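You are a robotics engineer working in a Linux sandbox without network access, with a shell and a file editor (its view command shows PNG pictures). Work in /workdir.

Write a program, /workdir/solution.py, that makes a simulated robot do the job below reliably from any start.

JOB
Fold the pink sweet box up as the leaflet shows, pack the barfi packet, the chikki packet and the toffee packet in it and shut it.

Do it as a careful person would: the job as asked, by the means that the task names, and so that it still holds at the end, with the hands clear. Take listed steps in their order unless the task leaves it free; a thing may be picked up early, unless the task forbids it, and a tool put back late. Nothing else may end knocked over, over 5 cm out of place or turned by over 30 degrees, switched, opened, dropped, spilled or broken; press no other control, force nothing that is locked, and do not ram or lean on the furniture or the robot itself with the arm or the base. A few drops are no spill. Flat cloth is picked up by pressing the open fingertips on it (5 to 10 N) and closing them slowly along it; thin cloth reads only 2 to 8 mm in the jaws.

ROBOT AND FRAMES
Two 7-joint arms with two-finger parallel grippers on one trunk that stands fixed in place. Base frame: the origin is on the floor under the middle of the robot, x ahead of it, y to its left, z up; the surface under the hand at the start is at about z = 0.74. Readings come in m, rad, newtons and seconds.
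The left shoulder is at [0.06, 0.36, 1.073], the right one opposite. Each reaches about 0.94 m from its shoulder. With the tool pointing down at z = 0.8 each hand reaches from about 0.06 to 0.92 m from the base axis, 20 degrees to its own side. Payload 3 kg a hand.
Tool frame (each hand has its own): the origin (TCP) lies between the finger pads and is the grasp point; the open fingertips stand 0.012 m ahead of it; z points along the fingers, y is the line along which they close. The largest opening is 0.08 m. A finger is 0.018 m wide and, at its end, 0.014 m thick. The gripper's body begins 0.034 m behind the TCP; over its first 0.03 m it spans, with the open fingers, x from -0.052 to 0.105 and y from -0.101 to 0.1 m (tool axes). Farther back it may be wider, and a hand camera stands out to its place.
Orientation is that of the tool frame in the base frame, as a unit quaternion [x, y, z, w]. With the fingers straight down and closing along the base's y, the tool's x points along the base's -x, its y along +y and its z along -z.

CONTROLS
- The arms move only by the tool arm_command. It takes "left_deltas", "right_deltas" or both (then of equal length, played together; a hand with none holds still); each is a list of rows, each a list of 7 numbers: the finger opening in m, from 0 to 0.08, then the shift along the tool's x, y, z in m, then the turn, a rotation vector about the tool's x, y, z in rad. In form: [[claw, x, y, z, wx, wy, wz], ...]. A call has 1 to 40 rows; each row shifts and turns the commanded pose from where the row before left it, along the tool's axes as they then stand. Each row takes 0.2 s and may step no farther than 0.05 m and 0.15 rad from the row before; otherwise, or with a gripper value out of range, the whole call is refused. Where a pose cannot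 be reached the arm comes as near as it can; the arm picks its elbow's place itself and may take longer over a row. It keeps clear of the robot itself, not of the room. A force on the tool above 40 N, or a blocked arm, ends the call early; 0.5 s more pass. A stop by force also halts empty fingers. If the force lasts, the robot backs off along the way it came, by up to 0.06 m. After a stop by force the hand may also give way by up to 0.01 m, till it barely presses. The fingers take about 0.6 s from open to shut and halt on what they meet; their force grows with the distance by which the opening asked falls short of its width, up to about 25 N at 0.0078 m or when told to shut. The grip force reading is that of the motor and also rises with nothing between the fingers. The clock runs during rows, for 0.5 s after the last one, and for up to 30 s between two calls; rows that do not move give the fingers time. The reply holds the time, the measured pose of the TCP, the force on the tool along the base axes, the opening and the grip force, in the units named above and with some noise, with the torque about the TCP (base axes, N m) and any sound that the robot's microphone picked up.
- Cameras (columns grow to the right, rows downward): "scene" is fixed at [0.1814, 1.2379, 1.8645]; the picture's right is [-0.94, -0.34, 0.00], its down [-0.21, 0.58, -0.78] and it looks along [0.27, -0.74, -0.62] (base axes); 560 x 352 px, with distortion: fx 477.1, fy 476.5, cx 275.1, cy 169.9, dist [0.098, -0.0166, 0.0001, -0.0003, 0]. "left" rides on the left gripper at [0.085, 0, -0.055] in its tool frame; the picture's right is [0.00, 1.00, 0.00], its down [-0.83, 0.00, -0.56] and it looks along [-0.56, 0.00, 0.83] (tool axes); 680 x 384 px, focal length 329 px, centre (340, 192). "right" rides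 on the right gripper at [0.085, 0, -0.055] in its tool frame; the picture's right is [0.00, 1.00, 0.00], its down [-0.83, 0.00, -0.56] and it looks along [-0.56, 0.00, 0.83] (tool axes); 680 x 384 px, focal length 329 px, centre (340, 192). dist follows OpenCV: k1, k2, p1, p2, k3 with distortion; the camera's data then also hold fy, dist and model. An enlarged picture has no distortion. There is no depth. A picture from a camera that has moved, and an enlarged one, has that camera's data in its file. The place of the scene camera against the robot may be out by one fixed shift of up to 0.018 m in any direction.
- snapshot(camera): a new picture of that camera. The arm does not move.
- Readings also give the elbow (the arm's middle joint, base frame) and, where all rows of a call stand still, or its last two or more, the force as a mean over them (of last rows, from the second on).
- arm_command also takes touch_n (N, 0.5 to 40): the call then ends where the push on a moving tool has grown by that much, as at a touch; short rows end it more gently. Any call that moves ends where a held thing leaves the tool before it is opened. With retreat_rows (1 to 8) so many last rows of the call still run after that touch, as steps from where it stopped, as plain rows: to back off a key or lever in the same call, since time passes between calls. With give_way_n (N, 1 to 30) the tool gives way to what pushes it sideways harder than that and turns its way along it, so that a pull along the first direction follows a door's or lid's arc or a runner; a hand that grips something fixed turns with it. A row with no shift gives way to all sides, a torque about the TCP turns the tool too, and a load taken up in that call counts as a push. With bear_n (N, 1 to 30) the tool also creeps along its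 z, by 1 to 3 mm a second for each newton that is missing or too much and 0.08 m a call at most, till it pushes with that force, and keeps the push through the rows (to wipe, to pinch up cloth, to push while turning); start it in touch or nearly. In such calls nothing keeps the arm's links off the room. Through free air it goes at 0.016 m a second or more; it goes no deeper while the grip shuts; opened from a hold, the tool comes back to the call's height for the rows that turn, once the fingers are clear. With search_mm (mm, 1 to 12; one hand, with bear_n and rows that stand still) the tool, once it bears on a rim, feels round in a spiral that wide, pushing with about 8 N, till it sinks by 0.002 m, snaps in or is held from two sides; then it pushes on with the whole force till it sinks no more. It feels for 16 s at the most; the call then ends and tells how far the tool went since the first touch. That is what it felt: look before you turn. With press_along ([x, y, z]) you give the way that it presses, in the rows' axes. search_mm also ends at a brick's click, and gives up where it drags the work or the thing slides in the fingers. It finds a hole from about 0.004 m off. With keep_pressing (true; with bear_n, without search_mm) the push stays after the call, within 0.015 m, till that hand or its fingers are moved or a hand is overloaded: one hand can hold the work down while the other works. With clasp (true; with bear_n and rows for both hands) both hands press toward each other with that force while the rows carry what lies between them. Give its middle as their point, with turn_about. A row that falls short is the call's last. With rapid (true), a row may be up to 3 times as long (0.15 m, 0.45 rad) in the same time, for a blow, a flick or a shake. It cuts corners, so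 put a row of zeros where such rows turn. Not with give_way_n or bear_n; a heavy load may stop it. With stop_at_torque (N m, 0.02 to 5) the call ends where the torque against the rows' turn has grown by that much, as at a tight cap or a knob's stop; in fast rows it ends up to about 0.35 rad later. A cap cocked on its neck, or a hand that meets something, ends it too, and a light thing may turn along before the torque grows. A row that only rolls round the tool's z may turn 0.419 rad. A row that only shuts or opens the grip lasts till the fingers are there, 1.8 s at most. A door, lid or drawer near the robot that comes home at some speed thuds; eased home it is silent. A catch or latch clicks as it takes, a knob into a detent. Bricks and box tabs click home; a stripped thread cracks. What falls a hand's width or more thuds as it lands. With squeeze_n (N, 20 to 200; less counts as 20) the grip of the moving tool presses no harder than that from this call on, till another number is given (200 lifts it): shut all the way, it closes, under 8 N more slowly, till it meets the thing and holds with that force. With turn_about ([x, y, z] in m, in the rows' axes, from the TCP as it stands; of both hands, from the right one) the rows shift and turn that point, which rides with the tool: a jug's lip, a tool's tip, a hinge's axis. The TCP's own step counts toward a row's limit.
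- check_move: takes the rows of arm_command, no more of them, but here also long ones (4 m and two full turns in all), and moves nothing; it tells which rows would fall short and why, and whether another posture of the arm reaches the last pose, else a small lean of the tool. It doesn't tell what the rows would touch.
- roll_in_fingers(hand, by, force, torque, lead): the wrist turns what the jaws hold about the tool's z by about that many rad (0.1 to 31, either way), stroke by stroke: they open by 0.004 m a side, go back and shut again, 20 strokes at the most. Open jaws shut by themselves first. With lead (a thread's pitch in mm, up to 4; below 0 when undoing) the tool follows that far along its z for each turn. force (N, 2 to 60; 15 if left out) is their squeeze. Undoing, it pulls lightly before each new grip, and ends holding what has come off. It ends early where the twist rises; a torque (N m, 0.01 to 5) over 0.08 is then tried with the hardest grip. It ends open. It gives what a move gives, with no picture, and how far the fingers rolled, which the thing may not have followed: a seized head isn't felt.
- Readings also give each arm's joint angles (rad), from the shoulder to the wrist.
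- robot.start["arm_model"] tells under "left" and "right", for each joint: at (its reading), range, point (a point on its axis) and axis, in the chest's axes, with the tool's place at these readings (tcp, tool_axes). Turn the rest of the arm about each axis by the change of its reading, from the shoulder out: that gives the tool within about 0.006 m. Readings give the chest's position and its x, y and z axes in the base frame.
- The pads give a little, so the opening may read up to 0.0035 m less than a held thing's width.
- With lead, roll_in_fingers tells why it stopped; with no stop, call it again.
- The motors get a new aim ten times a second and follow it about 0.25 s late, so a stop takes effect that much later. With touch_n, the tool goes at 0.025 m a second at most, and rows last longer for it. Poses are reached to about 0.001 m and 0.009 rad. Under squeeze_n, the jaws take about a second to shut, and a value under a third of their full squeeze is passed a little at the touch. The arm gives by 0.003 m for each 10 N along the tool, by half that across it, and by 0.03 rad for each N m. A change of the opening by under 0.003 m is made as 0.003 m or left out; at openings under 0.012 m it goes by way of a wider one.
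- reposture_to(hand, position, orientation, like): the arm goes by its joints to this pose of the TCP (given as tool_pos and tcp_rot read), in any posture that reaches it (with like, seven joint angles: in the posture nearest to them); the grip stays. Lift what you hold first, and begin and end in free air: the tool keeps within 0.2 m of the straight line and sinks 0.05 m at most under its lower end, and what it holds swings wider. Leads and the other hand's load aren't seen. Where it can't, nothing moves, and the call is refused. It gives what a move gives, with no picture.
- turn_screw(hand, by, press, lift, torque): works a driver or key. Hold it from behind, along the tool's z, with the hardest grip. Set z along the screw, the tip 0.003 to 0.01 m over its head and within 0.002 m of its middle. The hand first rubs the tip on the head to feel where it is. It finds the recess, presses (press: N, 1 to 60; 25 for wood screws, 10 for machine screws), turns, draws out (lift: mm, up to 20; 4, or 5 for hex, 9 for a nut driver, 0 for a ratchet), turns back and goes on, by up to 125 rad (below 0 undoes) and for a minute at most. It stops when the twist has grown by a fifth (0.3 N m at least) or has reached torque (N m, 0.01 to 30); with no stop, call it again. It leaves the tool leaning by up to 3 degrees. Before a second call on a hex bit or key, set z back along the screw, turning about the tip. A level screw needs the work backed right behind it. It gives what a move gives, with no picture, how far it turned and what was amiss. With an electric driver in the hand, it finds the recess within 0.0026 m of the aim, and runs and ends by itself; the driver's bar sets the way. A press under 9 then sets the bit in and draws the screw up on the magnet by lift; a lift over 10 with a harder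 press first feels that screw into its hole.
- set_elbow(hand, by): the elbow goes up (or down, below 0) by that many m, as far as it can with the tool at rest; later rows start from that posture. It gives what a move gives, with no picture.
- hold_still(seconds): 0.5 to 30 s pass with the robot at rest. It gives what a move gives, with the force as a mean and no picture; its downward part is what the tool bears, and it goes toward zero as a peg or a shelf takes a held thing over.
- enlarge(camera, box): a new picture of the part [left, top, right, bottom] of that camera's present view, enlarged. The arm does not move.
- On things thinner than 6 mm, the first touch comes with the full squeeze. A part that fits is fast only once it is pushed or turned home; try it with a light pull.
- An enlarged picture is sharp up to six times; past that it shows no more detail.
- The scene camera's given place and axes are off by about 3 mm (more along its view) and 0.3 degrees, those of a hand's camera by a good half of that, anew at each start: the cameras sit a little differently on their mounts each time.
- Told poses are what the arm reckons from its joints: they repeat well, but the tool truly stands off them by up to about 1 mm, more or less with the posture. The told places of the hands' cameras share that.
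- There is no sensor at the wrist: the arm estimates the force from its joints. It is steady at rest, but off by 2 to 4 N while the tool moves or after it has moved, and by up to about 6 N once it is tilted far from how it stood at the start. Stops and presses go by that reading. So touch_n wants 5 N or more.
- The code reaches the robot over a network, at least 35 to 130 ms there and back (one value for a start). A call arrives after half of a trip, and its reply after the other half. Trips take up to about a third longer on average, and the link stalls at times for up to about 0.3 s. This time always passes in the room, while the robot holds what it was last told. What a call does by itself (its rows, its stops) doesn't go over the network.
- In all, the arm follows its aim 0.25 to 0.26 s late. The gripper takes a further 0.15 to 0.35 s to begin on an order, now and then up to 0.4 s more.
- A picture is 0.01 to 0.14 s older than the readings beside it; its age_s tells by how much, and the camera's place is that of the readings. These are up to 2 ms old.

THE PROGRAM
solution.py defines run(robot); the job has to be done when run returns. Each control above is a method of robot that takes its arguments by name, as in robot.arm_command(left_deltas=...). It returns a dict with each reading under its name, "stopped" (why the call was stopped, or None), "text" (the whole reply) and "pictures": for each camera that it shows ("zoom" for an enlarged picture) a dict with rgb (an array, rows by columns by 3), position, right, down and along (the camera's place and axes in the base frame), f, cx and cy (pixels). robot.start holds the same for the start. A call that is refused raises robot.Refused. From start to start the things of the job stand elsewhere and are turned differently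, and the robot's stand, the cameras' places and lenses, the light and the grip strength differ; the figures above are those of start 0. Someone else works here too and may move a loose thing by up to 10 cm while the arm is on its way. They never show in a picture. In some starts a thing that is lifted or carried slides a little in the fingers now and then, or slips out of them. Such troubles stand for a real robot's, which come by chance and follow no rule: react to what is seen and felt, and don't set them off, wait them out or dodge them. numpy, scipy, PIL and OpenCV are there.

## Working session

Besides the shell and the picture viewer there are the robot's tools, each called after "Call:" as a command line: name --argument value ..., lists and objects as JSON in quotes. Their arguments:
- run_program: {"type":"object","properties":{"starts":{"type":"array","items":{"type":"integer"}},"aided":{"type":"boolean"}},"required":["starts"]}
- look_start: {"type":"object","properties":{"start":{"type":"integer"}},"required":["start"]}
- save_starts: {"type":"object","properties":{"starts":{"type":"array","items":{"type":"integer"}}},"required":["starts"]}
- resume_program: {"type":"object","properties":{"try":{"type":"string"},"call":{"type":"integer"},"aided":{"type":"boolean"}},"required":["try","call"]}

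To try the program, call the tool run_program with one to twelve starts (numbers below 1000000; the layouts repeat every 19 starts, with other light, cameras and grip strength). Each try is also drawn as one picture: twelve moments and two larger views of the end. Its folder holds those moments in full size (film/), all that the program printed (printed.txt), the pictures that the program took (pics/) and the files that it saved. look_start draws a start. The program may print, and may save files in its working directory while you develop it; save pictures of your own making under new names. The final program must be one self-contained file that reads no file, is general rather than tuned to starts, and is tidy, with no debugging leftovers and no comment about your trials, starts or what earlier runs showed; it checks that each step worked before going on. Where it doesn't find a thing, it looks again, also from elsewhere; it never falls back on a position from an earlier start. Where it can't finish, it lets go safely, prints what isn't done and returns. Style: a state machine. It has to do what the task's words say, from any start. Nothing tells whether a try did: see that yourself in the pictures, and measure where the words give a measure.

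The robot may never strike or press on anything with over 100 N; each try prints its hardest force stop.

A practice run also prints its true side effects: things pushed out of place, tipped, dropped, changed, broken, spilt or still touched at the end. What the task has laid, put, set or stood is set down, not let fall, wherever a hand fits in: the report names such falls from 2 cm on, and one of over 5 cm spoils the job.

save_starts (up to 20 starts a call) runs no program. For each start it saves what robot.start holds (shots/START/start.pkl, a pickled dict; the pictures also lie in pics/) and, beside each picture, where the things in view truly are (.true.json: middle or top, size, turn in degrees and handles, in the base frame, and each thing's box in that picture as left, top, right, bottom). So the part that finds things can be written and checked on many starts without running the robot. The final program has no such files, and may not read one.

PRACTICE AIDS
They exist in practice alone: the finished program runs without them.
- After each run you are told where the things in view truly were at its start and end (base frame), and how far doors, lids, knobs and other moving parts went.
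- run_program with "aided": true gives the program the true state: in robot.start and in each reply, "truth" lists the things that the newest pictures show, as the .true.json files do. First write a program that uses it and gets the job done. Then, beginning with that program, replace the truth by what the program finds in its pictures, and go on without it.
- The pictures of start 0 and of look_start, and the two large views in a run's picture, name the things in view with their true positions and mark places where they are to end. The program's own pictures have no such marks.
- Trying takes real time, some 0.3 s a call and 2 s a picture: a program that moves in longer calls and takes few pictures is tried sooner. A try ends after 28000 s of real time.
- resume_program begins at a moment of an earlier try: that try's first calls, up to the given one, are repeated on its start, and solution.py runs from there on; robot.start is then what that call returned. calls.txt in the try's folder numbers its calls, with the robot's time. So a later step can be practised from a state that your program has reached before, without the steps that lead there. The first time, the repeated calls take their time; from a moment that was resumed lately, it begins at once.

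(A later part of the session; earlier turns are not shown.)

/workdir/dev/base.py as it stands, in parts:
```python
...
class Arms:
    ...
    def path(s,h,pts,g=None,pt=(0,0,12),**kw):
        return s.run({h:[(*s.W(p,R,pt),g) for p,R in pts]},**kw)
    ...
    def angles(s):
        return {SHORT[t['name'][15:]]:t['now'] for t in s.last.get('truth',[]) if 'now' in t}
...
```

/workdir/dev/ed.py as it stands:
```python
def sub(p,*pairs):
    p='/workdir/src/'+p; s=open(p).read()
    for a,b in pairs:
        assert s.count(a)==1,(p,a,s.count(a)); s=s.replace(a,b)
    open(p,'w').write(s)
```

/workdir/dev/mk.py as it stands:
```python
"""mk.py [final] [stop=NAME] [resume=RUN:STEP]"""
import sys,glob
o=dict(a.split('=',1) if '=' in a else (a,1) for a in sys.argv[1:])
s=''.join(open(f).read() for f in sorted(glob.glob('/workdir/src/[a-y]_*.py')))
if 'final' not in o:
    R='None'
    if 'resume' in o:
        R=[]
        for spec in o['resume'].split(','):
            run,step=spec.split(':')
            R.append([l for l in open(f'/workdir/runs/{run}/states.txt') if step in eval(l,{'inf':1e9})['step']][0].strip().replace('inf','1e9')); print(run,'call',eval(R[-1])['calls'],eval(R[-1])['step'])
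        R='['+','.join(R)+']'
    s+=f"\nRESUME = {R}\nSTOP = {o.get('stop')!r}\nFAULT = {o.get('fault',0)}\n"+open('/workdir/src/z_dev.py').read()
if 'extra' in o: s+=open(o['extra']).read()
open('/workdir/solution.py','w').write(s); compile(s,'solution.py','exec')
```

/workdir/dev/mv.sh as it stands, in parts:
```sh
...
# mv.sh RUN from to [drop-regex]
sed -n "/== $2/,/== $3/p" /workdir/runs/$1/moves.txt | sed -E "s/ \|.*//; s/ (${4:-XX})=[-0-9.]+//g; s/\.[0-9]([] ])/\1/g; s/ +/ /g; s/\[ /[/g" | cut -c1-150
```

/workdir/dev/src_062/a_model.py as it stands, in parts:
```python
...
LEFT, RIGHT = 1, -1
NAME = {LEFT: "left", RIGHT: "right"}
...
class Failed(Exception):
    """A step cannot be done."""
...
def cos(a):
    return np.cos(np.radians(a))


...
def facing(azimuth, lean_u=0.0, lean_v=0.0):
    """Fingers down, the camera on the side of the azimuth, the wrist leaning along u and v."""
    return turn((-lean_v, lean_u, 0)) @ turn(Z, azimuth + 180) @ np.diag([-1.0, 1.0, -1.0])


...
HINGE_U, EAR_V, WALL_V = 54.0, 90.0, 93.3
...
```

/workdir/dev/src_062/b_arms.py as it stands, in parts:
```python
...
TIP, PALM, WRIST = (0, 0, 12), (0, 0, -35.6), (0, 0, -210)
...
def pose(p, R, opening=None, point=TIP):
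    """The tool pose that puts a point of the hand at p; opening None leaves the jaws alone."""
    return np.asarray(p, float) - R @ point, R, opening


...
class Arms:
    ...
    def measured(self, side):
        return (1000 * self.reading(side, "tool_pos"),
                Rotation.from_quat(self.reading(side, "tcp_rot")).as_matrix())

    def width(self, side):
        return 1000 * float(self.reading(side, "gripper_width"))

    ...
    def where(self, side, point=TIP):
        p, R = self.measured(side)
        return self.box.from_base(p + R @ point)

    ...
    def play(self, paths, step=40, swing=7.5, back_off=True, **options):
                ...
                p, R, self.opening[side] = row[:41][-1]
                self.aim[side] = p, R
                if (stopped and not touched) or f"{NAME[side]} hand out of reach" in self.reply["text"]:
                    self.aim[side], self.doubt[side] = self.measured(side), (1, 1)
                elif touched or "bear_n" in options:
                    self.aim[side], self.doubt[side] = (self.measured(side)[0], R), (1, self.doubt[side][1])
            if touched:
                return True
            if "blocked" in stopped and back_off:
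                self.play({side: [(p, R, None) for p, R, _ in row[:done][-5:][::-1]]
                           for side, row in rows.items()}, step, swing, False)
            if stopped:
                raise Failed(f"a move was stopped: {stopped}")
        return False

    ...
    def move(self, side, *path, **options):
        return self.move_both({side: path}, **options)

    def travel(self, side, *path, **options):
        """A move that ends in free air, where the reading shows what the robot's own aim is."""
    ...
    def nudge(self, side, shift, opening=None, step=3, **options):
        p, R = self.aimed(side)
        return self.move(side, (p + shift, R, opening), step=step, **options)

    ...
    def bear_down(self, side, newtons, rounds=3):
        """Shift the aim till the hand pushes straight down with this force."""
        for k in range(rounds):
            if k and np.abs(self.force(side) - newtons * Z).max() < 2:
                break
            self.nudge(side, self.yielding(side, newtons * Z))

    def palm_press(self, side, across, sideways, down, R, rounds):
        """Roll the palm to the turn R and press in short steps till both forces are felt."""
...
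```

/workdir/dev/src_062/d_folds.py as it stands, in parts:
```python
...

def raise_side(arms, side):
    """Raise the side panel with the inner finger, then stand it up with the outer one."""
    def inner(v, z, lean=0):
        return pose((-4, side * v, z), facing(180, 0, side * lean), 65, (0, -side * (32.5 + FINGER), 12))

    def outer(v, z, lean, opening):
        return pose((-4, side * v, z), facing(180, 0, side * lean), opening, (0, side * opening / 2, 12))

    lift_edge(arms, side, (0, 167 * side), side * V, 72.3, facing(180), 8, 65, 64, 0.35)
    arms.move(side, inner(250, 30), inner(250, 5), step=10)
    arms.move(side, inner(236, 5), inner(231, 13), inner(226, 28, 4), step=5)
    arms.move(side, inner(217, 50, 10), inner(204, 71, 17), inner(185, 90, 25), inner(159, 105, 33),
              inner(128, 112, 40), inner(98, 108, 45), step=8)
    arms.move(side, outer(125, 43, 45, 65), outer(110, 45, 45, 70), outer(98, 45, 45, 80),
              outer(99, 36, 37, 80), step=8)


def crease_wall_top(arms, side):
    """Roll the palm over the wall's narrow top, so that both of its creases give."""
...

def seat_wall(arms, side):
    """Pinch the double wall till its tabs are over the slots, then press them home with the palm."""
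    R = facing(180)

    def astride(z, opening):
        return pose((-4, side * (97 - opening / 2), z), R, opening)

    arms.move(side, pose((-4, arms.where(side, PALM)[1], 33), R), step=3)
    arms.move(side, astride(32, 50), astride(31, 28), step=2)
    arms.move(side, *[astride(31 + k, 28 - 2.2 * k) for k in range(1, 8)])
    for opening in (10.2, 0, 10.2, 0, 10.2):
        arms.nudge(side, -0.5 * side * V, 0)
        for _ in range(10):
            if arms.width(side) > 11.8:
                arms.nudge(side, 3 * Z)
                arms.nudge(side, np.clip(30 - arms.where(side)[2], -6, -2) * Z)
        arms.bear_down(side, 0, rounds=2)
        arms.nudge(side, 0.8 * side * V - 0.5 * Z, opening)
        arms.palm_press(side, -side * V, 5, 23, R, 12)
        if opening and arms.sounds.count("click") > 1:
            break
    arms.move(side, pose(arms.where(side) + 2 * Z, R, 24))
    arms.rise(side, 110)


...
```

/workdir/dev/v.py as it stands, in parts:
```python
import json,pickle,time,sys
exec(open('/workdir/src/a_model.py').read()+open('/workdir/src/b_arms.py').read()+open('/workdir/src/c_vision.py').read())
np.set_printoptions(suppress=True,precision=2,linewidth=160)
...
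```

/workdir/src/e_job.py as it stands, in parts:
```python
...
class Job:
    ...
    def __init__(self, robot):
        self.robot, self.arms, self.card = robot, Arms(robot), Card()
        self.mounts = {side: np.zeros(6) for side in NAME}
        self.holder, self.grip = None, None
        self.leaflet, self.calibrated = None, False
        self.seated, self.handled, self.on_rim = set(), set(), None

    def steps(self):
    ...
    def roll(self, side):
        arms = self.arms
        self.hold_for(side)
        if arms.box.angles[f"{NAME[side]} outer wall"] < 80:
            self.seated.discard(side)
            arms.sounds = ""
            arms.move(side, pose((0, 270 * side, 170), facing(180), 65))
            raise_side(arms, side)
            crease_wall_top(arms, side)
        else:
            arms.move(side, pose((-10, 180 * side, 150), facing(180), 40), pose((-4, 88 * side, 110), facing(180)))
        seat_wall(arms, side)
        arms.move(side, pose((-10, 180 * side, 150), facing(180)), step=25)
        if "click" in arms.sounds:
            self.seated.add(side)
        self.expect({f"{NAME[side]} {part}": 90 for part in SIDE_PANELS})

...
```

```bash
cd /workdir && sh(){ sed -E "s/ \|.*//; s/ (rfe|rbe|ro|rt|ri|lw|rw|T|L|lbe|lfe)=[-0-9.]+//g; s/\.[0-9]([] ])/\1/g; s/ +/ /g; s/\[ /[/g" runs/$1/moves.txt | cut -c1-130 | awk -v a=$2 -v b=$3 '{n=substr($1,2)+0} n>=a && n<=b'; echo; }; sh 056_start21 239 252; sh 060_start54 237 250; sh 060_start54 467 473; sh 041_start2 318 325;  sh 064_start101 236 256; grep -h -A1 -B1 "#24[2-5] " runs/056_start21/log.txt runs/060_start54/log.txt | cut -c1-260
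```

```text
#240 427 l[-3 81 32] F[-1 -1 1] g79 B=87 F=89 li=63 lo=86 lt=72 true[0 0] -0.2
#241 430 l[-4 82 30] F[-1 -3. -0] g28 touch B=86 F=89 li=79 lo=88 lt=78 true[0 0] 0.0
#242 431 l[-4 82 31] F[-1. -3 -0] g28 B=86 F=89 li=79 lo=88 lt=78 true[0 0] -0.0
#243 433 l[-3 89 37] F[-1 -5 -2. ] g13 B=86 F=89 li=99 lo=89 lt=73 true[0 2. ] -0.2
#244 434 l[-4. 90 37] F[-0 -3 -0] g9 touch B=85 F=88 li=107 lo=89 lt=72 true[0 1] -0.1
#245 435 l[-3 91 37] F[-1 -1 -0] g21 B=85 F=89 li=105 lo=89 lt=74 true[0 0] -0.1
#246 437 l[-4. 91 108. ] F[-0 -1 0] g21 F=89 li=105 lo=89 lt=74 true[0 0] -0.1
#247 439 l[-4 91 259] F[-0 -1 -1] g21 B=85 F=89 li=104 true[0 0] -0.2
#248 442 l[10 200 230] F[-0 -1 0] g79 B=85 F=89 li=104 true[0 0] -0.1
#249 443 r[-52 -59 44] F[1 -0 0] g2 B=85 F=89 li=104 true[1 0] -0.1
#250 444 r[-52 -59 44] F[1 0 0] g29 B=85 F=89 true[1 1] -0.1
#251 446 r[-53 -62. 180] F[2. 0 -0] g29 B=85 F=89 lt=74 true[1 1. ] -0.2
#252 448 r[-49 -180. 207] F[0 1. -1] g29 li=104 lo=89 lt=74 true[1 1] -0.2

#238 418 l[-4 82 32] F[0 0 -0] g79 B=86 F=89 li=34 lo=90 lt=98 true[0 -0] 0.1
#239 421 l[-4 82 29] F[0 -1 -1] g28 touch B=86 F=89 li=59 lo=90 lt=99 true[-0 0] 0.2
#240 421 l[-4 82 30] F[-0 -1 -0] g28 B=86 F=89 li=59 lo=90 lt=98 true[-0. 0] 0.3
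#241 424 l[-4 89 38. ] F[0 -4 -0] g15 B=86 F=89 li=95 lo=89 lt=75 true[-0 2] 0.4
#242 425 l[-3 91. 38] F[2 -1 -3] g9 touch B=86 F=88 li=107 lo=89 lt=72 true[0 1] 0.5
#243 426 l[-3 91 38] F[2 1 -1] g21 B=87 F=89 li=99 lo=89 lt=80 true[0 0. ] 0.2
#244 428 l[-3 91 108] F[0 1 -2] g21 F=89 li=99 lo=89 lt=80 true[0 0] 0.2
#245 430 l[-2 92 259] F[2 0 -2] g21 B=87 F=89 true[0 0] 0.0
#246 433 l[10 199 230] F[1 -0 -1] g79 B=88 F=89 li=99 true[0 0] 0.2
#247 434 r[-54. -60 44] F[-0 -0 0] g2 B=88 F=89 li=99 true[0 0] 0.1
#248 435 r[-53 -60 44] F[0. 0. 0] g29 B=88 F=89 li=99 true[0 0] 0.2
#249 437 r[-55 -61 180] F[0 0 -2] g29 B=88 F=89 lt=80 true[0 0] 0.2
#250 438 r[-49 -180 208. ] F[-0 1 -0] g29 li=99 lo=89 lt=80 true[0 0] 0.3

#467 689 l[-4 90 27] F[2 -7. 8] g11 B=88 F=89 li=89 lo=89 lt=90 true[0 -0] 0.4
#468 690 l[-4 90 27] F[1 -6. 15] g11 B=88 F=89 li=89 lo=89 lt=90 true[0 -0] 0.4
#469 691 l[-4 90 27] F[2 -5. 19] g11 B=88 F=89 li=89 lo=89 lt=90 true[0 -0] 0.4
#470 692 l[-4 90 27] F[-1 -7 27] g11 B=88 F=89 li=89 lo=89 lt=90 true[0 -0] 0.4
#471 693 l[-3 89 28. ] F[3 0 2] g9 touch B=88 F=89 li=89 lo=89 lt=91 true[1 -0] 0.4
#472 693 l[-3 89 28. ] F[4 1 3] g21 B=88 F=89 li=89 lo=89 lt=91 true[1 -0] 0.4
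#473 695 l[-4 90 97] F[2 0 -0] g21 B=88 F=89 li=89 lo=89 lt=90 true[1 0] 0.3

#318 553 l[-3 87 30. ] F[-7 -5 27] g9 li=111 lo=90 lt=69 F=89 B=81 true[-0 -2] 0.3
#319 556 l[-3 86 30] F[-5 -6 22] g12 li=108 lo=90 lt=69 F=89 B=82 true[-0 -2] 0.3
#320 556 l[-3 86 30] F[-8. -4 26] g12 li=108 lo=90 lt=69 F=89 B=82 true[-0 -2] 0.3
#321 557 l[-3 86 30. ] F[-9 -4. 30] g12 li=108 lo=90 lt=70 F=89 B=82 true[-0. -2] 0.3
#322 558 l[-3 87 29] F[0 -2 3. ] g9 touch li=105 lo=90 lt=75 F=89 B=82 true[-0. -2] 0.3
#323 560 l[-3 87 29] F[0 -1 0] g21 li=106 lo=90 lt=73 F=89 B=82 true[-0. -2] 0.3
#324 562 l[-3 88 99] F[-0 -0 -2. ] g21 lt=72 F=89 li=107 lo=90 true[-0 -2] 0.4
#325 564 l[-3 87 259] F[0 -0 -1] g21 F=89 B=82 li=107 true[-0 -2] 0.4

#236 416 l[-3 80 31] F[0 4 0. ] g27 touch B=86 F=89 li=57 lo=90 lt=99 true[-0. -0] 0.0
#237 417 l[-3 82 31. ] F[-1 -1 -1] g26 B=86 F=89 li=59 lo=90 lt=99 true[-0 0] 0.2
#238 419 l[-4 89 38. ] F[-2 -5 -2] g15 B=86 F=89 li=93 lo=89 lt=77 true[-0 2] 0.5
#239 421 l[-3 90 37] F[-0 -1 -1] g9 B=86 F=89 li=103 lo=89 lt=76 true[0 0] 0.5
#240 421 l[-4 90 37] F[1 -0 -2. ] g9 B=86 F=89 li=103 lo=89 lt=76 true[-0 0] 0.6
#241 423 l[-4 89 37] F[-2 -1 0] g10 B=87 F=89 li=99 lo=89 lt=80 true[-0. -0] 0.2
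#242 424 l[-5 91 35] F[0 -4. 1] g10 B=88 F=89 li=99 lo=89 lt=81 true[-1. 1.] 0.8
#243 425 l[-8 91 33] F[-0 -2 0] g11 B=88 F=89 li=99 lo=89 lt=81 true[-1 1] 1.0
#244 425 l[-10 92 31] F[-1. -4 1] g11 B=88 F=89 li=99 lo=89 lt=81 true[-2 2] 1.4
#245 426 l[-11 93 28] F[1. -5 3] g11 B=88 F=89 li=98 lo=89 lt=81 true[-3 2] 1.4
#246 427 l[-12. 93 29. ] F[2 -5 6. ] g11 B=88 F=89 li=98 lo=89 lt=81 true[-3 2] 1.6
#247 428 l[-11 93 28] F[1 -5 12] g11 B=88 F=89 li=98 lo=89 lt=81 true[-3 2] 1.6
#248 428 l[-12 93 28] F[1 -6 15] g11 B=88 F=89 li=93 lo=89 lt=86 true[-3 2] 1.6
#249 429 l[-12 93 27] F[3 -7 19] g11 B=88 F=89 li=90 lo=89 lt=90 true[-3 2] 1.6
#250 430 l[-12 93 27] F[-0 -4 25] g11 B=88 F=89 li=89 lo=89 lt=90 true[-3 2] 1.6
#251 431 l[-12 93 27] F[-2 -7 28] g11 B=88 F=89 li=89 lo=89 lt=90 true[-3 2] 1.6
#252 432 l[-12 93 29] F[-1 0 0] g24 B=88 F=89 li=89 lo=89 lt=90 true[-0 -0] 0.2
#253 433 l[-12 93. 109] F[-1 1 -1] g24 F=89 li=89 lo=89 lt=90 true[-0. -0] 0.2
#254 435 l[-9 180. 149] F[-0 0 1] g24 B=88 F=89 lo=89 lt=90 true[-0 -0] 0.2
#255 438 l[10. 200. 230.] F[-0 1 -0] g79 B=88 F=90 true[-0 -0] 0.2

   >> #241 stopped in row 11 (left hand): the held thing left the tool; the commanded pose is now the measured one
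   >> #244 stopped in row 1 (right hand): the force on the tool passed its limit at 40 N (the readings are from after the stop); the commanded pose is now the measured one
!! roll the left wall: a move was stopped: stopped in row 1 (right hand): the force on the tool passed its limit at 40 N (the readings are from after the stop); the commanded pose is now the measured one
--
   >> #239 stopped in row 12 (left hand): the held thing left the tool; the commanded pose is now the measured one
   >> #242 stopped in row 1 (right hand): the force on the tool passed its limit at 40 N (the readings are from after the stop); the commanded pose is now the measured one
!! roll the left wall: a move was stopped: stopped in row 1 (right hand): the force on the tool passed its limit at 40 N (the readings are from after the stop); the commanded pose is now the measured one
   >> #243 heard: click, click
  look#254l 0.79 at [582.  180.1] 0.3 true[ 1.  -0.3] 0.3 B=89 lfe=84/90 lbe=83/90 lo=90 lt=90/80 li=90/99 
```

```bash
cd /workdir && python3 - <<'E'
import sys; sys.path.insert(0,'dev')
from ed import sub
sub('d_folds.py',
('''def seat_wall(arms, side):
    """Pinch the double wall till its tabs are over the slots, then press them home with the palm."""
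''','''def regain_wall(arms, side):
    """Get the jaws astride a creased wall that has sprung back, and stand it up again."""
    R, angle = facing(180), arms.box.angles[f"{NAME[side]} outer wall"]
    v = WALL_V + 71 * cos(angle) - 32
    arms.travel(side, pose((-10, 180 * side, 170), R, 80), pose((-4, v * side, 150), R))
    arms.move(side, pose((-4, v * side, 52), R), pose((-4, 57 * side, 40), R), step=6)


def seat_wall(arms, side):
    """Pinch the double wall till its tabs are over the slots, then press them home with the palm.

    A jolt ends only the round in which it comes, since the wall springs open if it is let go.
    """
'''),
('''        arms.nudge(side, -0.5 * side * V, 0)
        for _ in range(10):
            if arms.width(side) > 11.8:
                arms.nudge(side, 3 * Z)
                arms.nudge(side, np.clip(30 - arms.where(side)[2], -6, -2) * Z)
        arms.bear_down(side, 0, rounds=2)
        arms.nudge(side, 0.8 * side * V - 0.5 * Z, opening)
        arms.palm_press(side, -side * V, 5, 23, R, 12)
        if opening and arms.sounds.count("click") > 1:
            break
''','''        with suppress(Failed):
            arms.nudge(side, -0.5 * side * V, 0)
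            for _ in range(10):
                if arms.width(side) > 11.8:
                    arms.nudge(side, 3 * Z)
                    arms.nudge(side, np.clip(30 - arms.where(side)[2], -6, -2) * Z)
            arms.bear_down(side, 0, rounds=2)
            arms.nudge(side, 0.8 * side * V - 0.5 * Z, opening)
            arms.palm_press(side, -side * V, 5, 23, R, 12)
            if opening and arms.sounds.count("click") > 1:
                break
'''))
sub('e_job.py',
('''        if arms.box.angles[f"{NAME[side]} outer wall"] < 80:
            self.seated.discard(side)
            arms.sounds = ""
            arms.move(side, pose((0, 270 * side, 170), facing(180), 65))
            raise_side(arms, side)
            crease_wall_top(arms, side)
        else:
            arms.move(side, pose((-10, 180 * side, 150), facing(180), 40), pose((-4, 88 * side, 110), facing(180)))
''','''        if arms.box.angles[f"{NAME[side]} outer wall"] < 80:
            self.seated.discard(side)
            arms.sounds = ""
        if side in self.creased:
            regain_wall(arms, side)
        else:
            arms.move(side, pose((0, 270 * side, 170), facing(180), 65))
            raise_side(arms, side)
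            crease_wall_top(arms, side)
            self.creased.add(side)
'''),
('''        self.seated, self.handled, self.on_rim = set(), set(), None
''','''        self.creased, self.seated, self.handled, self.on_rim = set(), set(), set(), None
'''))
sub('b_arms.py',
('''            if "blocked" in stopped and back_off:
''','''            for side in NAME:
                if NAME[side] in stopped:
                    self.aim[side], self.doubt[side] = self.measured(side), (1, 1)
            if "blocked" in stopped and back_off:
'''))
E
cat > dev/x_abort.py <<'E'

_seat = seat_wall; ABORTED = {}
def seat_wall(arms, side):
    n = ABORTED[side] = ABORTED.get(side, 0) + 1
    if n == 1:
        if (side == LEFT) == bool(MODE):
            R = facing(180)
            def astride(z, opening): return pose((-4, side * (97 - opening / 2), z), R, opening)
            arms.move(side, pose((-4, arms.where(side, PALM)[1], 33), R), step=3)
            arms.move(side, astride(32, 50), astride(31, 28), step=2)
        raise Failed("FAKE abort")
    _seat(arms, side)
    if n == 2 and side == RIGHT: arms.sounds = ""
MODE = 1
E
python3 dev/mk.py resume=067_start113:roll\ the\ left,064_start101:roll\ the\ left stop="fold the right wing" extra=dev/x_abort.py; grep -n "seated" src/z_dev.py | cut -c1-200; grep "roll the left" runs/067_start113/states.txt | grep -o "'seated': [^o]*"
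```

```text
067_start113 call 223 roll the left wall
064_start101 call 207 roll the left wall
85:        job.leaflet = RESUME["leaflet"]; job.calibrated = True; job.seated = set(RESUME.get("seated", NAME)); job.arms.opening = RESUME["opening"]; G["calls"] = RESUME["calls"]
92:        builtins.print(repr(dict(t=G["t"], step=step[0], calls=G["calls"], box=(b.origin.tolist(), b.yaw, {k: float(v) for k, v in b.angles.items()}), mounts={k: v.tolist() for k, v in job.mounts.i
'seated': [], '
```

```bash
cd /workdir && python3 - <<'E'
import sys,re; sys.path.insert(0,'dev')
from ed import sub
s=open('src/d_folds.py').read()
old=s[s.index('def regain_wall'):s.index('def seat_wall')]
sub('d_folds.py',
(old,'''def regain_wall(arms, side):
    """Stand up a creased wall that has sprung back, and get the jaws astride it again."""
    arms.travel(side, *behind_wall(side, (230, 140, 25, 80), (180, 85, 45, 80)))
    arms.move(side, *behind_wall(side, (143, 46, 45, 80), (97, 42, 45, 80), (96, 33, 30, 65),
                                 (96, 32, 15, 55), (97, 32, 0, 45)), step=6)


'''),
('''def raise_side(arms, side):
''','''def behind_wall(side, *rows):
    """Poses for the outer finger's pad, from rows of v, z, outward lean and opening."""
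    return [pose((-4, side * v, z), facing(180, 0, side * lean), opening, (0, side * opening / 2, 12))
            for v, z, lean, opening in rows]


def raise_side(arms, side):
'''),
('''    def outer(v, z, lean, opening):
        return pose((-4, side * v, z), facing(180, 0, side * lean), opening, (0, side * opening / 2, 12))

''',''),
('''    arms.move(side, outer(125, 43, 45, 65), outer(110, 45, 45, 70), outer(98, 45, 45, 80),
              outer(99, 36, 37, 80), step=8)
''','''    arms.move(side, *behind_wall(side, (125, 43, 45, 65), (110, 45, 45, 70), (98, 45, 45, 80),
                                 (99, 36, 37, 80)), step=8)
'''))
sub('b_arms.py',('''                if NAME[side] in stopped:''','''                if f"{NAME[side]} hand" in stopped:'''))
E
python3 dev/mk.py resume=067_start113:roll\ the\ left,064_start101:roll\ the\ left stop="fold the right wing" extra=dev/x_abort.py
```

```text
067_start113 call 223 roll the left wall
064_start101 call 207 roll the left wall
```

Call:
resume_program --try "067_start113" --call 223 --aided true

```text
start 113: the program ran to its end; ended at 1061 s after 546 calls; force stops 0; side effects: none; picture: runs/068_start113/film.png
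truly, at the start (base frame, m): pink sweet box middle [0.522, 0.078, 0.741], turned -109.0 degrees; barfi packet middle [0.475, -0.304, 0.758], turned -114.0 degrees; pink sweet box inside top [0.526, 0.076, 0.743], turned -109.0 degrees; chikki packet middle [0.553, -0.338, 0.758], turned -114.0 degrees; toffee packet middle [0.631, -0.372, 0.758], turned -114.0 degrees; pink sweet box left back ear middle [0.642, 0.157, 0.741], turned to 0.0 degrees (shut 90.0, open 0.0); pink sweet box back wall middle [0.607, 0.048, 0.741], turned to -0.0 degrees (shut 90.0, open 0.0); pink sweet box left outer wall middle [0.564, 0.2, 0.741], turned to -0.0 degrees (shut 90.0, open 0.0); pink sweet box left lid wing middle [0.724, 0.122, 0.741], turned to 0.0 degrees (shut 90.0, open 0.0); pink sweet box left wall top middle [0.577, 0.236, 0.741], turned to 0.0 degrees (shut 90.0, open 0.0); pink sweet box lid middle [0.689, 0.02, 0.741], turned to -0.0 degrees (shut 90.0, open 0.0); pink sweet box left inner wall middle [0.589, 0.272, 0.741], turned to 0.0 degrees (shut 90.0, open 0.0); pink sweet box left front ear middle [0.476, 0.214, 0.741], turned to -0.0 degrees (shut 90.0, open 0.0); pink sweet box front wall middle [0.437, 0.107, 0.741], turned to 0.0 degrees (shut 90.0, open 0.0); pink sweet box right back ear middle [0.568, -0.059, 0.741], turned to 0.0 degrees (shut 90.0, open 0.0); pink sweet box tuck flap middle [0.769, -0.008, 0.741], turned to -0.0 degrees (shut 90.0, open 0.0)
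truly, at the end (base frame, m): pink sweet box middle [0.573, 0.264, 0.741], turned -89.0 degrees; pink sweet box inside top [0.577, 0.264, 0.743], turned -89.0 degrees; toffee packet middle [0.631, -0.372, 0.758], turned -114.0 degrees; pink sweet box right lid wing middle [0.629, 0.156, 0.864], turned to -1.1 degrees (shut 90.0, open 0.0); pink sweet box left lid wing middle [0.625, 0.373, 0.864], turned to 1.1 degrees (shut 90.0, open 0.0); pink sweet box right wall top middle [0.574, 0.174, 0.813], turned to 90.4 degrees (shut 90.0, open 0.0); pink sweet box left wall top middle [0.571, 0.354, 0.813], turned to 90.2 degrees (shut 90.0, open 0.0); pink sweet box tuck flap middle [0.627, 0.265, 0.949], turned to 0.6 degrees (shut 90.0, open 0.0); pink sweet box right outer wall middle [0.574, 0.17, 0.777], turned to 89.6 degrees (shut 90.0, open 0.0); pink sweet box right inner wall middle [0.574, 0.178, 0.778], turned to 89.0 degrees (shut 90.0, open 0.0); pink sweet box right back ear middle [0.604, 0.174, 0.776], turned to 89.5 degrees (shut 90.0, open 0.0); pink sweet box left outer wall middle [0.571, 0.358, 0.777], turned to 89.6 degrees (shut 90.0, open 0.0); pink sweet box lid middle [0.627, 0.265, 0.865], turned to 0.2 degrees (shut 90.0, open 0.0); pink sweet box right front ear middle [0.543, 0.174, 0.776], turned to 89.5 degrees (shut 90.0, open 0.0); pink sweet box left back ear middle [0.602, 0.354, 0.776], turned to 89.5 degrees (shut 90.0, open 0.0); pink sweet box left inner wall middle [0.572, 0.35, 0.778], turned to 89.2 degrees (shut 90.0, open 0.0)
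truly, parts that move: pink sweet box left back ear turns from 90 (shut) to 0 (open) degrees: 0 at the start, -27.4 to 146.8 on the way, 89.5 at the end; pink sweet box back wall turns from 90 (shut) to 0 (open) degrees: -0 at the start, -0 to 147.7 on the way, 89.7 at the end; pink sweet box left outer wall turns from 90 (shut) to 0 (open) degrees: -0 at the start, -0 to 90.4 on the way, 89.6 at the end; pink sweet box left lid wing turns from 90 (shut) to 0 (open) degrees: 0 at the start, -1.4 to 5.8 on the way, 1.1 at the end; pink sweet box left wall top turns from 90 (shut) to 0 (open) degrees: 0 at the start, 0 to 99.1 on the way, 90.2 at the end; pink sweet box lid turns from 90 (shut) to 0 (open) degrees: -0 at the start, -0.5 to 9.1 on the way, 0.2 at the end; pink sweet box left inner wall turns from 90 (shut) to 0 (open) degrees: 0 at the start, 0 to 104.7 on the way, 89.2 at the end; pink sweet box left front ear turns from 90 (shut) to 0 (open) degrees: -0 at the start, -9.3 to 144 on the way, 89.5 at the end
roll the left wall: FAKE abort
roll the right wall: FAKE abort
Not done: roll the right wall.
```

```bash
cd /workdir; grep -v "held thing" runs/068_start113/log.txt | cut -c1-150 | head -32; sh(){ sed -E "s/ \|.*//; s/ (rfe|rbe|lw|rw|T|L|lbe|lfe|B|F)=[-0-9.]+//g; s/\.[0-9]([] ])/\1/g; s/ +/ /g; s/\[ /[/g" runs/$1/moves.txt | cut -c1-130 | awk -v a=$2 -v b=$3 '{n=substr($1,2)+0} n>=a && n<=b'; echo; }; sh 068_start113 283 312
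```

```text
== roll the left wall #223 t=390
  look#225l 0.82 at [583.8 177.3] 0.2 true[-1.4 -1.5] -0.0 B=88 lo=0 lt=0 li=0 
  look#228l 0.83 at [583.3 177.5] 0.2 true[-0.9 -1.7] -0.0 B=88 
!! roll the left wall: FAKE abort
  look#270l 0.76 at [583.2 177.1] 0.1 true[-1.2 -2.4] -0.1 B=85 lo=48/50 lt=48/59 li=48/29 
  look#274l 0.75 at [583.1 177.4] 0.1 true[-1.2 -2.6] 0.0 B=85 
  look#281l 0.71 at [584.5 176.7] -0.0 true[-0.9 -3. ] 0.2 B=84 rw=-4/-1 
   >> #290 heard: click, click
  look#304l 0.72 at [583.8 176.1] 0.2 true[-1.  -2.1] -0.1 B=89 lfe=84/90 lo=90 lt=90 li=90 rw=-4/-1 
== roll the right wall #304 t=508
  look#311r 0.94 at [583.1 174.6] 0.2 true[-1.1 -1.8] -0.2 B=89 ro=0 rt=0 ri=0 
  look#316r 0.92 at [583.2 174.3] 0.2 true[-1.1 -1.7] 0.1 B=88 
  look#327r 0.92 at [583.7 266.7] 0.1 true[-0.8 -2.7] -0.2 B=89 
!! roll the right wall: FAKE abort
  look#363r 0.72 at [583.3 268.2] 0.3 true[-1.3 -1.9] -0.3 B=89 ro=48/51 rt=48/59 ri=48/18 
  look#367r 0.69 at [583.4 268.3] 0.3 true[-1.3 -1.8] -0.0 B=89 
  look#374r 0.63 at [583.4 268.7] 0.9 true[-1.6 -2.9] -0.4 B=89 
   >> #399 heard: click, click
  look#413r 0.86 at [582.9 269. ] 0.3 true[-1.9 -2. ] 0.4 B=89 ro=90 rt=90 ri=90 
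  look#418r 0.89 at [581.3 269.1] 0.7 true[-1.2 -2.4] -0.1 B=89 
  look#486r 0.85 at [580.9 268.3] 0.4 true[-1.8 -1.9] 0.3 B=89 ro=90 rt=90 ri=90 
  look#489r 0.89 at [579.8 268.9] 0.8 true[-1.2 -2.5] -0.2 B=89 
  look#555r 0.85 at [579.1 267.5] 0.5 true[-1.9 -2.1] 0.1 B=89 ro=90 rt=90 ri=90 
  look#559r 0.89 at [577.7 268. ] 0.8 true[-1.2 -2.6] -0.2 B=89 L=3/0 
  look#625r 0.86 at [577.4 267. ] 0.4 true[-1.5 -1.9] 0.4 B=89 ro=90 rt=90 ri=90 
  look#628r 0.87 at [577.1 267.2] 0.3 true[-1.7 -2.1] 0.4 B=89 
  look#692r 0.88 at [576.2 266.4] 0.3 true[-2.1 -2. ] 0.3 B=89 lw=4/1 ro=90 rt=90 ri=90 
  look#695r 0.88 at [576.  266.2] 0.2 true[-2.1 -1.8] 0.3 B=89 
  look#762r 0.85 at [575.6 266.3] 0.2 true[-2.4 -2.3] 0.6 B=89 ro=90 rt=90 ri=90 
!! Not done: roll the right wall.
#283 478 l[-3 150 114] F[-6 1 -0] g79 li=29 lo=50 lt=58 true[-0 -3] 0.2
#284 484 l[-3 74 32. ] F[-0 2. 1] g43 li=56 lo=88 lt=88 true[-0 -3] 0.0
#285 484 l[-4 74 32] F[-0 1 0] g43 li=55 lo=88 lt=88 true[-0 -3] 0.0
#286 487 l[-3 82 30] F[-1 -1 1. ] g28 li=71 lo=89 lt=91 true[-0 -3] -0.1
#287 489 l[-5. 86 36. ] F[-4 -9 -2] g15 li=95 lo=89 lt=75 true[-1 -0] 0.5
#288 491 l[-4 89 36] F[-2 -4 -2] g9 li=104 lo=89 lt=75 true[-1 -0] 0.4
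#289 491 l[-4 89 36] F[-2. -1 -1] g9 li=104 lo=89 lt=75 true[-1 -0] 0.5
#290 493 l[-4 89. 36] F[-0 -1 0. ] g10 li=99 lo=89 lt=80 true[-1 -1] 0.3
#291 494 l[-7 89 34] F[0 -5 1] g11 li=99 lo=89 lt=80 true[-2 -1] 0.9
#292 494 l[-8 89 32. ] F[0 -4 3] g11 li=99 lo=89 lt=81 true[-2 -1] 0.9
#293 495 l[-10 89 30] F[0 -5 2] g11 li=99 lo=89 lt=81 true[-2 -0] 1.0
#294 496 l[-11 90. 28] F[-0 -6 3] g11 li=99 lo=89 lt=81 true[-2 -0] 1.2
#295 497 l[-11 90. 28] F[4. -6. 6] g11 li=99 lo=89 lt=81 true[-2 -0] 1.2
#296 498 l[-11 90. 28] F[2 -7 11] g11 li=99 lo=89 lt=81 true[-2 -0] 1.2
#297 498 l[-11 89 27] F[0. -5 16] g11 li=90 lo=89 lt=90 true[-2 -0] 1.2
#298 499 l[-11 89 27] F[1 -7 20] g11 li=90 lo=89 lt=90 true[-2 -0] 1.2
#299 500 l[-11 89 27] F[-1 -6 27] g11 li=90 lo=89 lt=90 true[-2 -0] 1.2
#300 501 l[-11 89 28] F[-2 -1. -0] g24 li=89 lo=89 lt=90 true[-1 -1] 0.2
#301 503 l[-12 90 110. ] F[-1 1 0] g24 li=89 lo=89 lt=90 true[-1 -2] 0.1
#302 504 l[-10 180 149] F[-0 1 0] g24 lo=89 lt=90 true[-1 -2] 0.3
#303 507 l[10 200 229. ] F[-1 0 -1] g79 li=89 true[-1 -2] 0.2
#305 509 r[-55 -60 44] F[-0 -2. 2] g2 li=89 true[-1 -3] 0.0
#306 510 r[-55 -61 42] F[-0 -2 -1. ] g29 li=89 true[-1 -3] 0.2
#307 512 r[-57. -63. 180] F[-0 -2 0. ] g29 lt=90 true[-1 -3] 0.1
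#308 513 r[-49 -179 209] F[-1 -2 -0] g29 lo=89 lt=90 true[-1 -3] 0.0
#309 515 r[9 -199 229] F[-0 -2 0] g79 li=89 lo=89 lt=90 true[-1 -3] -0.2
#310 516 r[9 -199 229] F[-1 -2 0] g79 li=89 lo=89 lt=90 true[-1 -3] -0.2
#312 517 l[10 200 229. ] F[-1 0 -0] g79 li=89 lo=89 lt=90 true[-1 -1] -0.2
```

```bash
cd /workdir && python3 - <<'E'
import sys,re; sys.path.insert(0,'dev')
from ed import sub
sub('e_job.py',
('''        if arms.box.angles[f"{NAME[side]} outer wall"] < 80:
            self.seated.discard(side)
            arms.sounds = ""
        if side in self.creased:
''','''        angle = arms.box.angles[f"{NAME[side]} outer wall"]
        if angle < 80:
            self.seated.discard(side)
            arms.sounds = ""
        if angle > 33:
'''),
('''            self.creased.add(side)
''',''),
('''        self.creased, self.seated, self.handled, self.on_rim = set(), set(), set(), None
''','''        self.seated, self.handled, self.on_rim = set(), set(), None
'''))
E
sed -n '/def roll/,/# ---- the lid/p' src/e_job.py; rm -rf dev/src_068; cp -r src dev/src_068; python3 dev/mk.py final; cp solution.py dev/final_069.py; python3 dev/mk.py fault=0.2
```

```text
    def roll(self, side):
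        arms = self.arms
        self.hold_for(side)
        angle = arms.box.angles[f"{NAME[side]} outer wall"]
        if angle < 80:
            self.seated.discard(side)
            arms.sounds = ""
        if angle > 33:
            regain_wall(arms, side)
        else:
            arms.move(side, pose((0, 270 * side, 170), facing(180), 65))
            raise_side(arms, side)
            crease_wall_top(arms, side)
        seat_wall(arms, side)
        arms.move(side, pose((-10, 180 * side, 150), facing(180)), step=25)
        if "click" in arms.sounds:
            self.seated.add(side)
        self.expect({f"{NAME[side]} {part}": 90 for part in SIDE_PANELS})

    # ---- the lid
```

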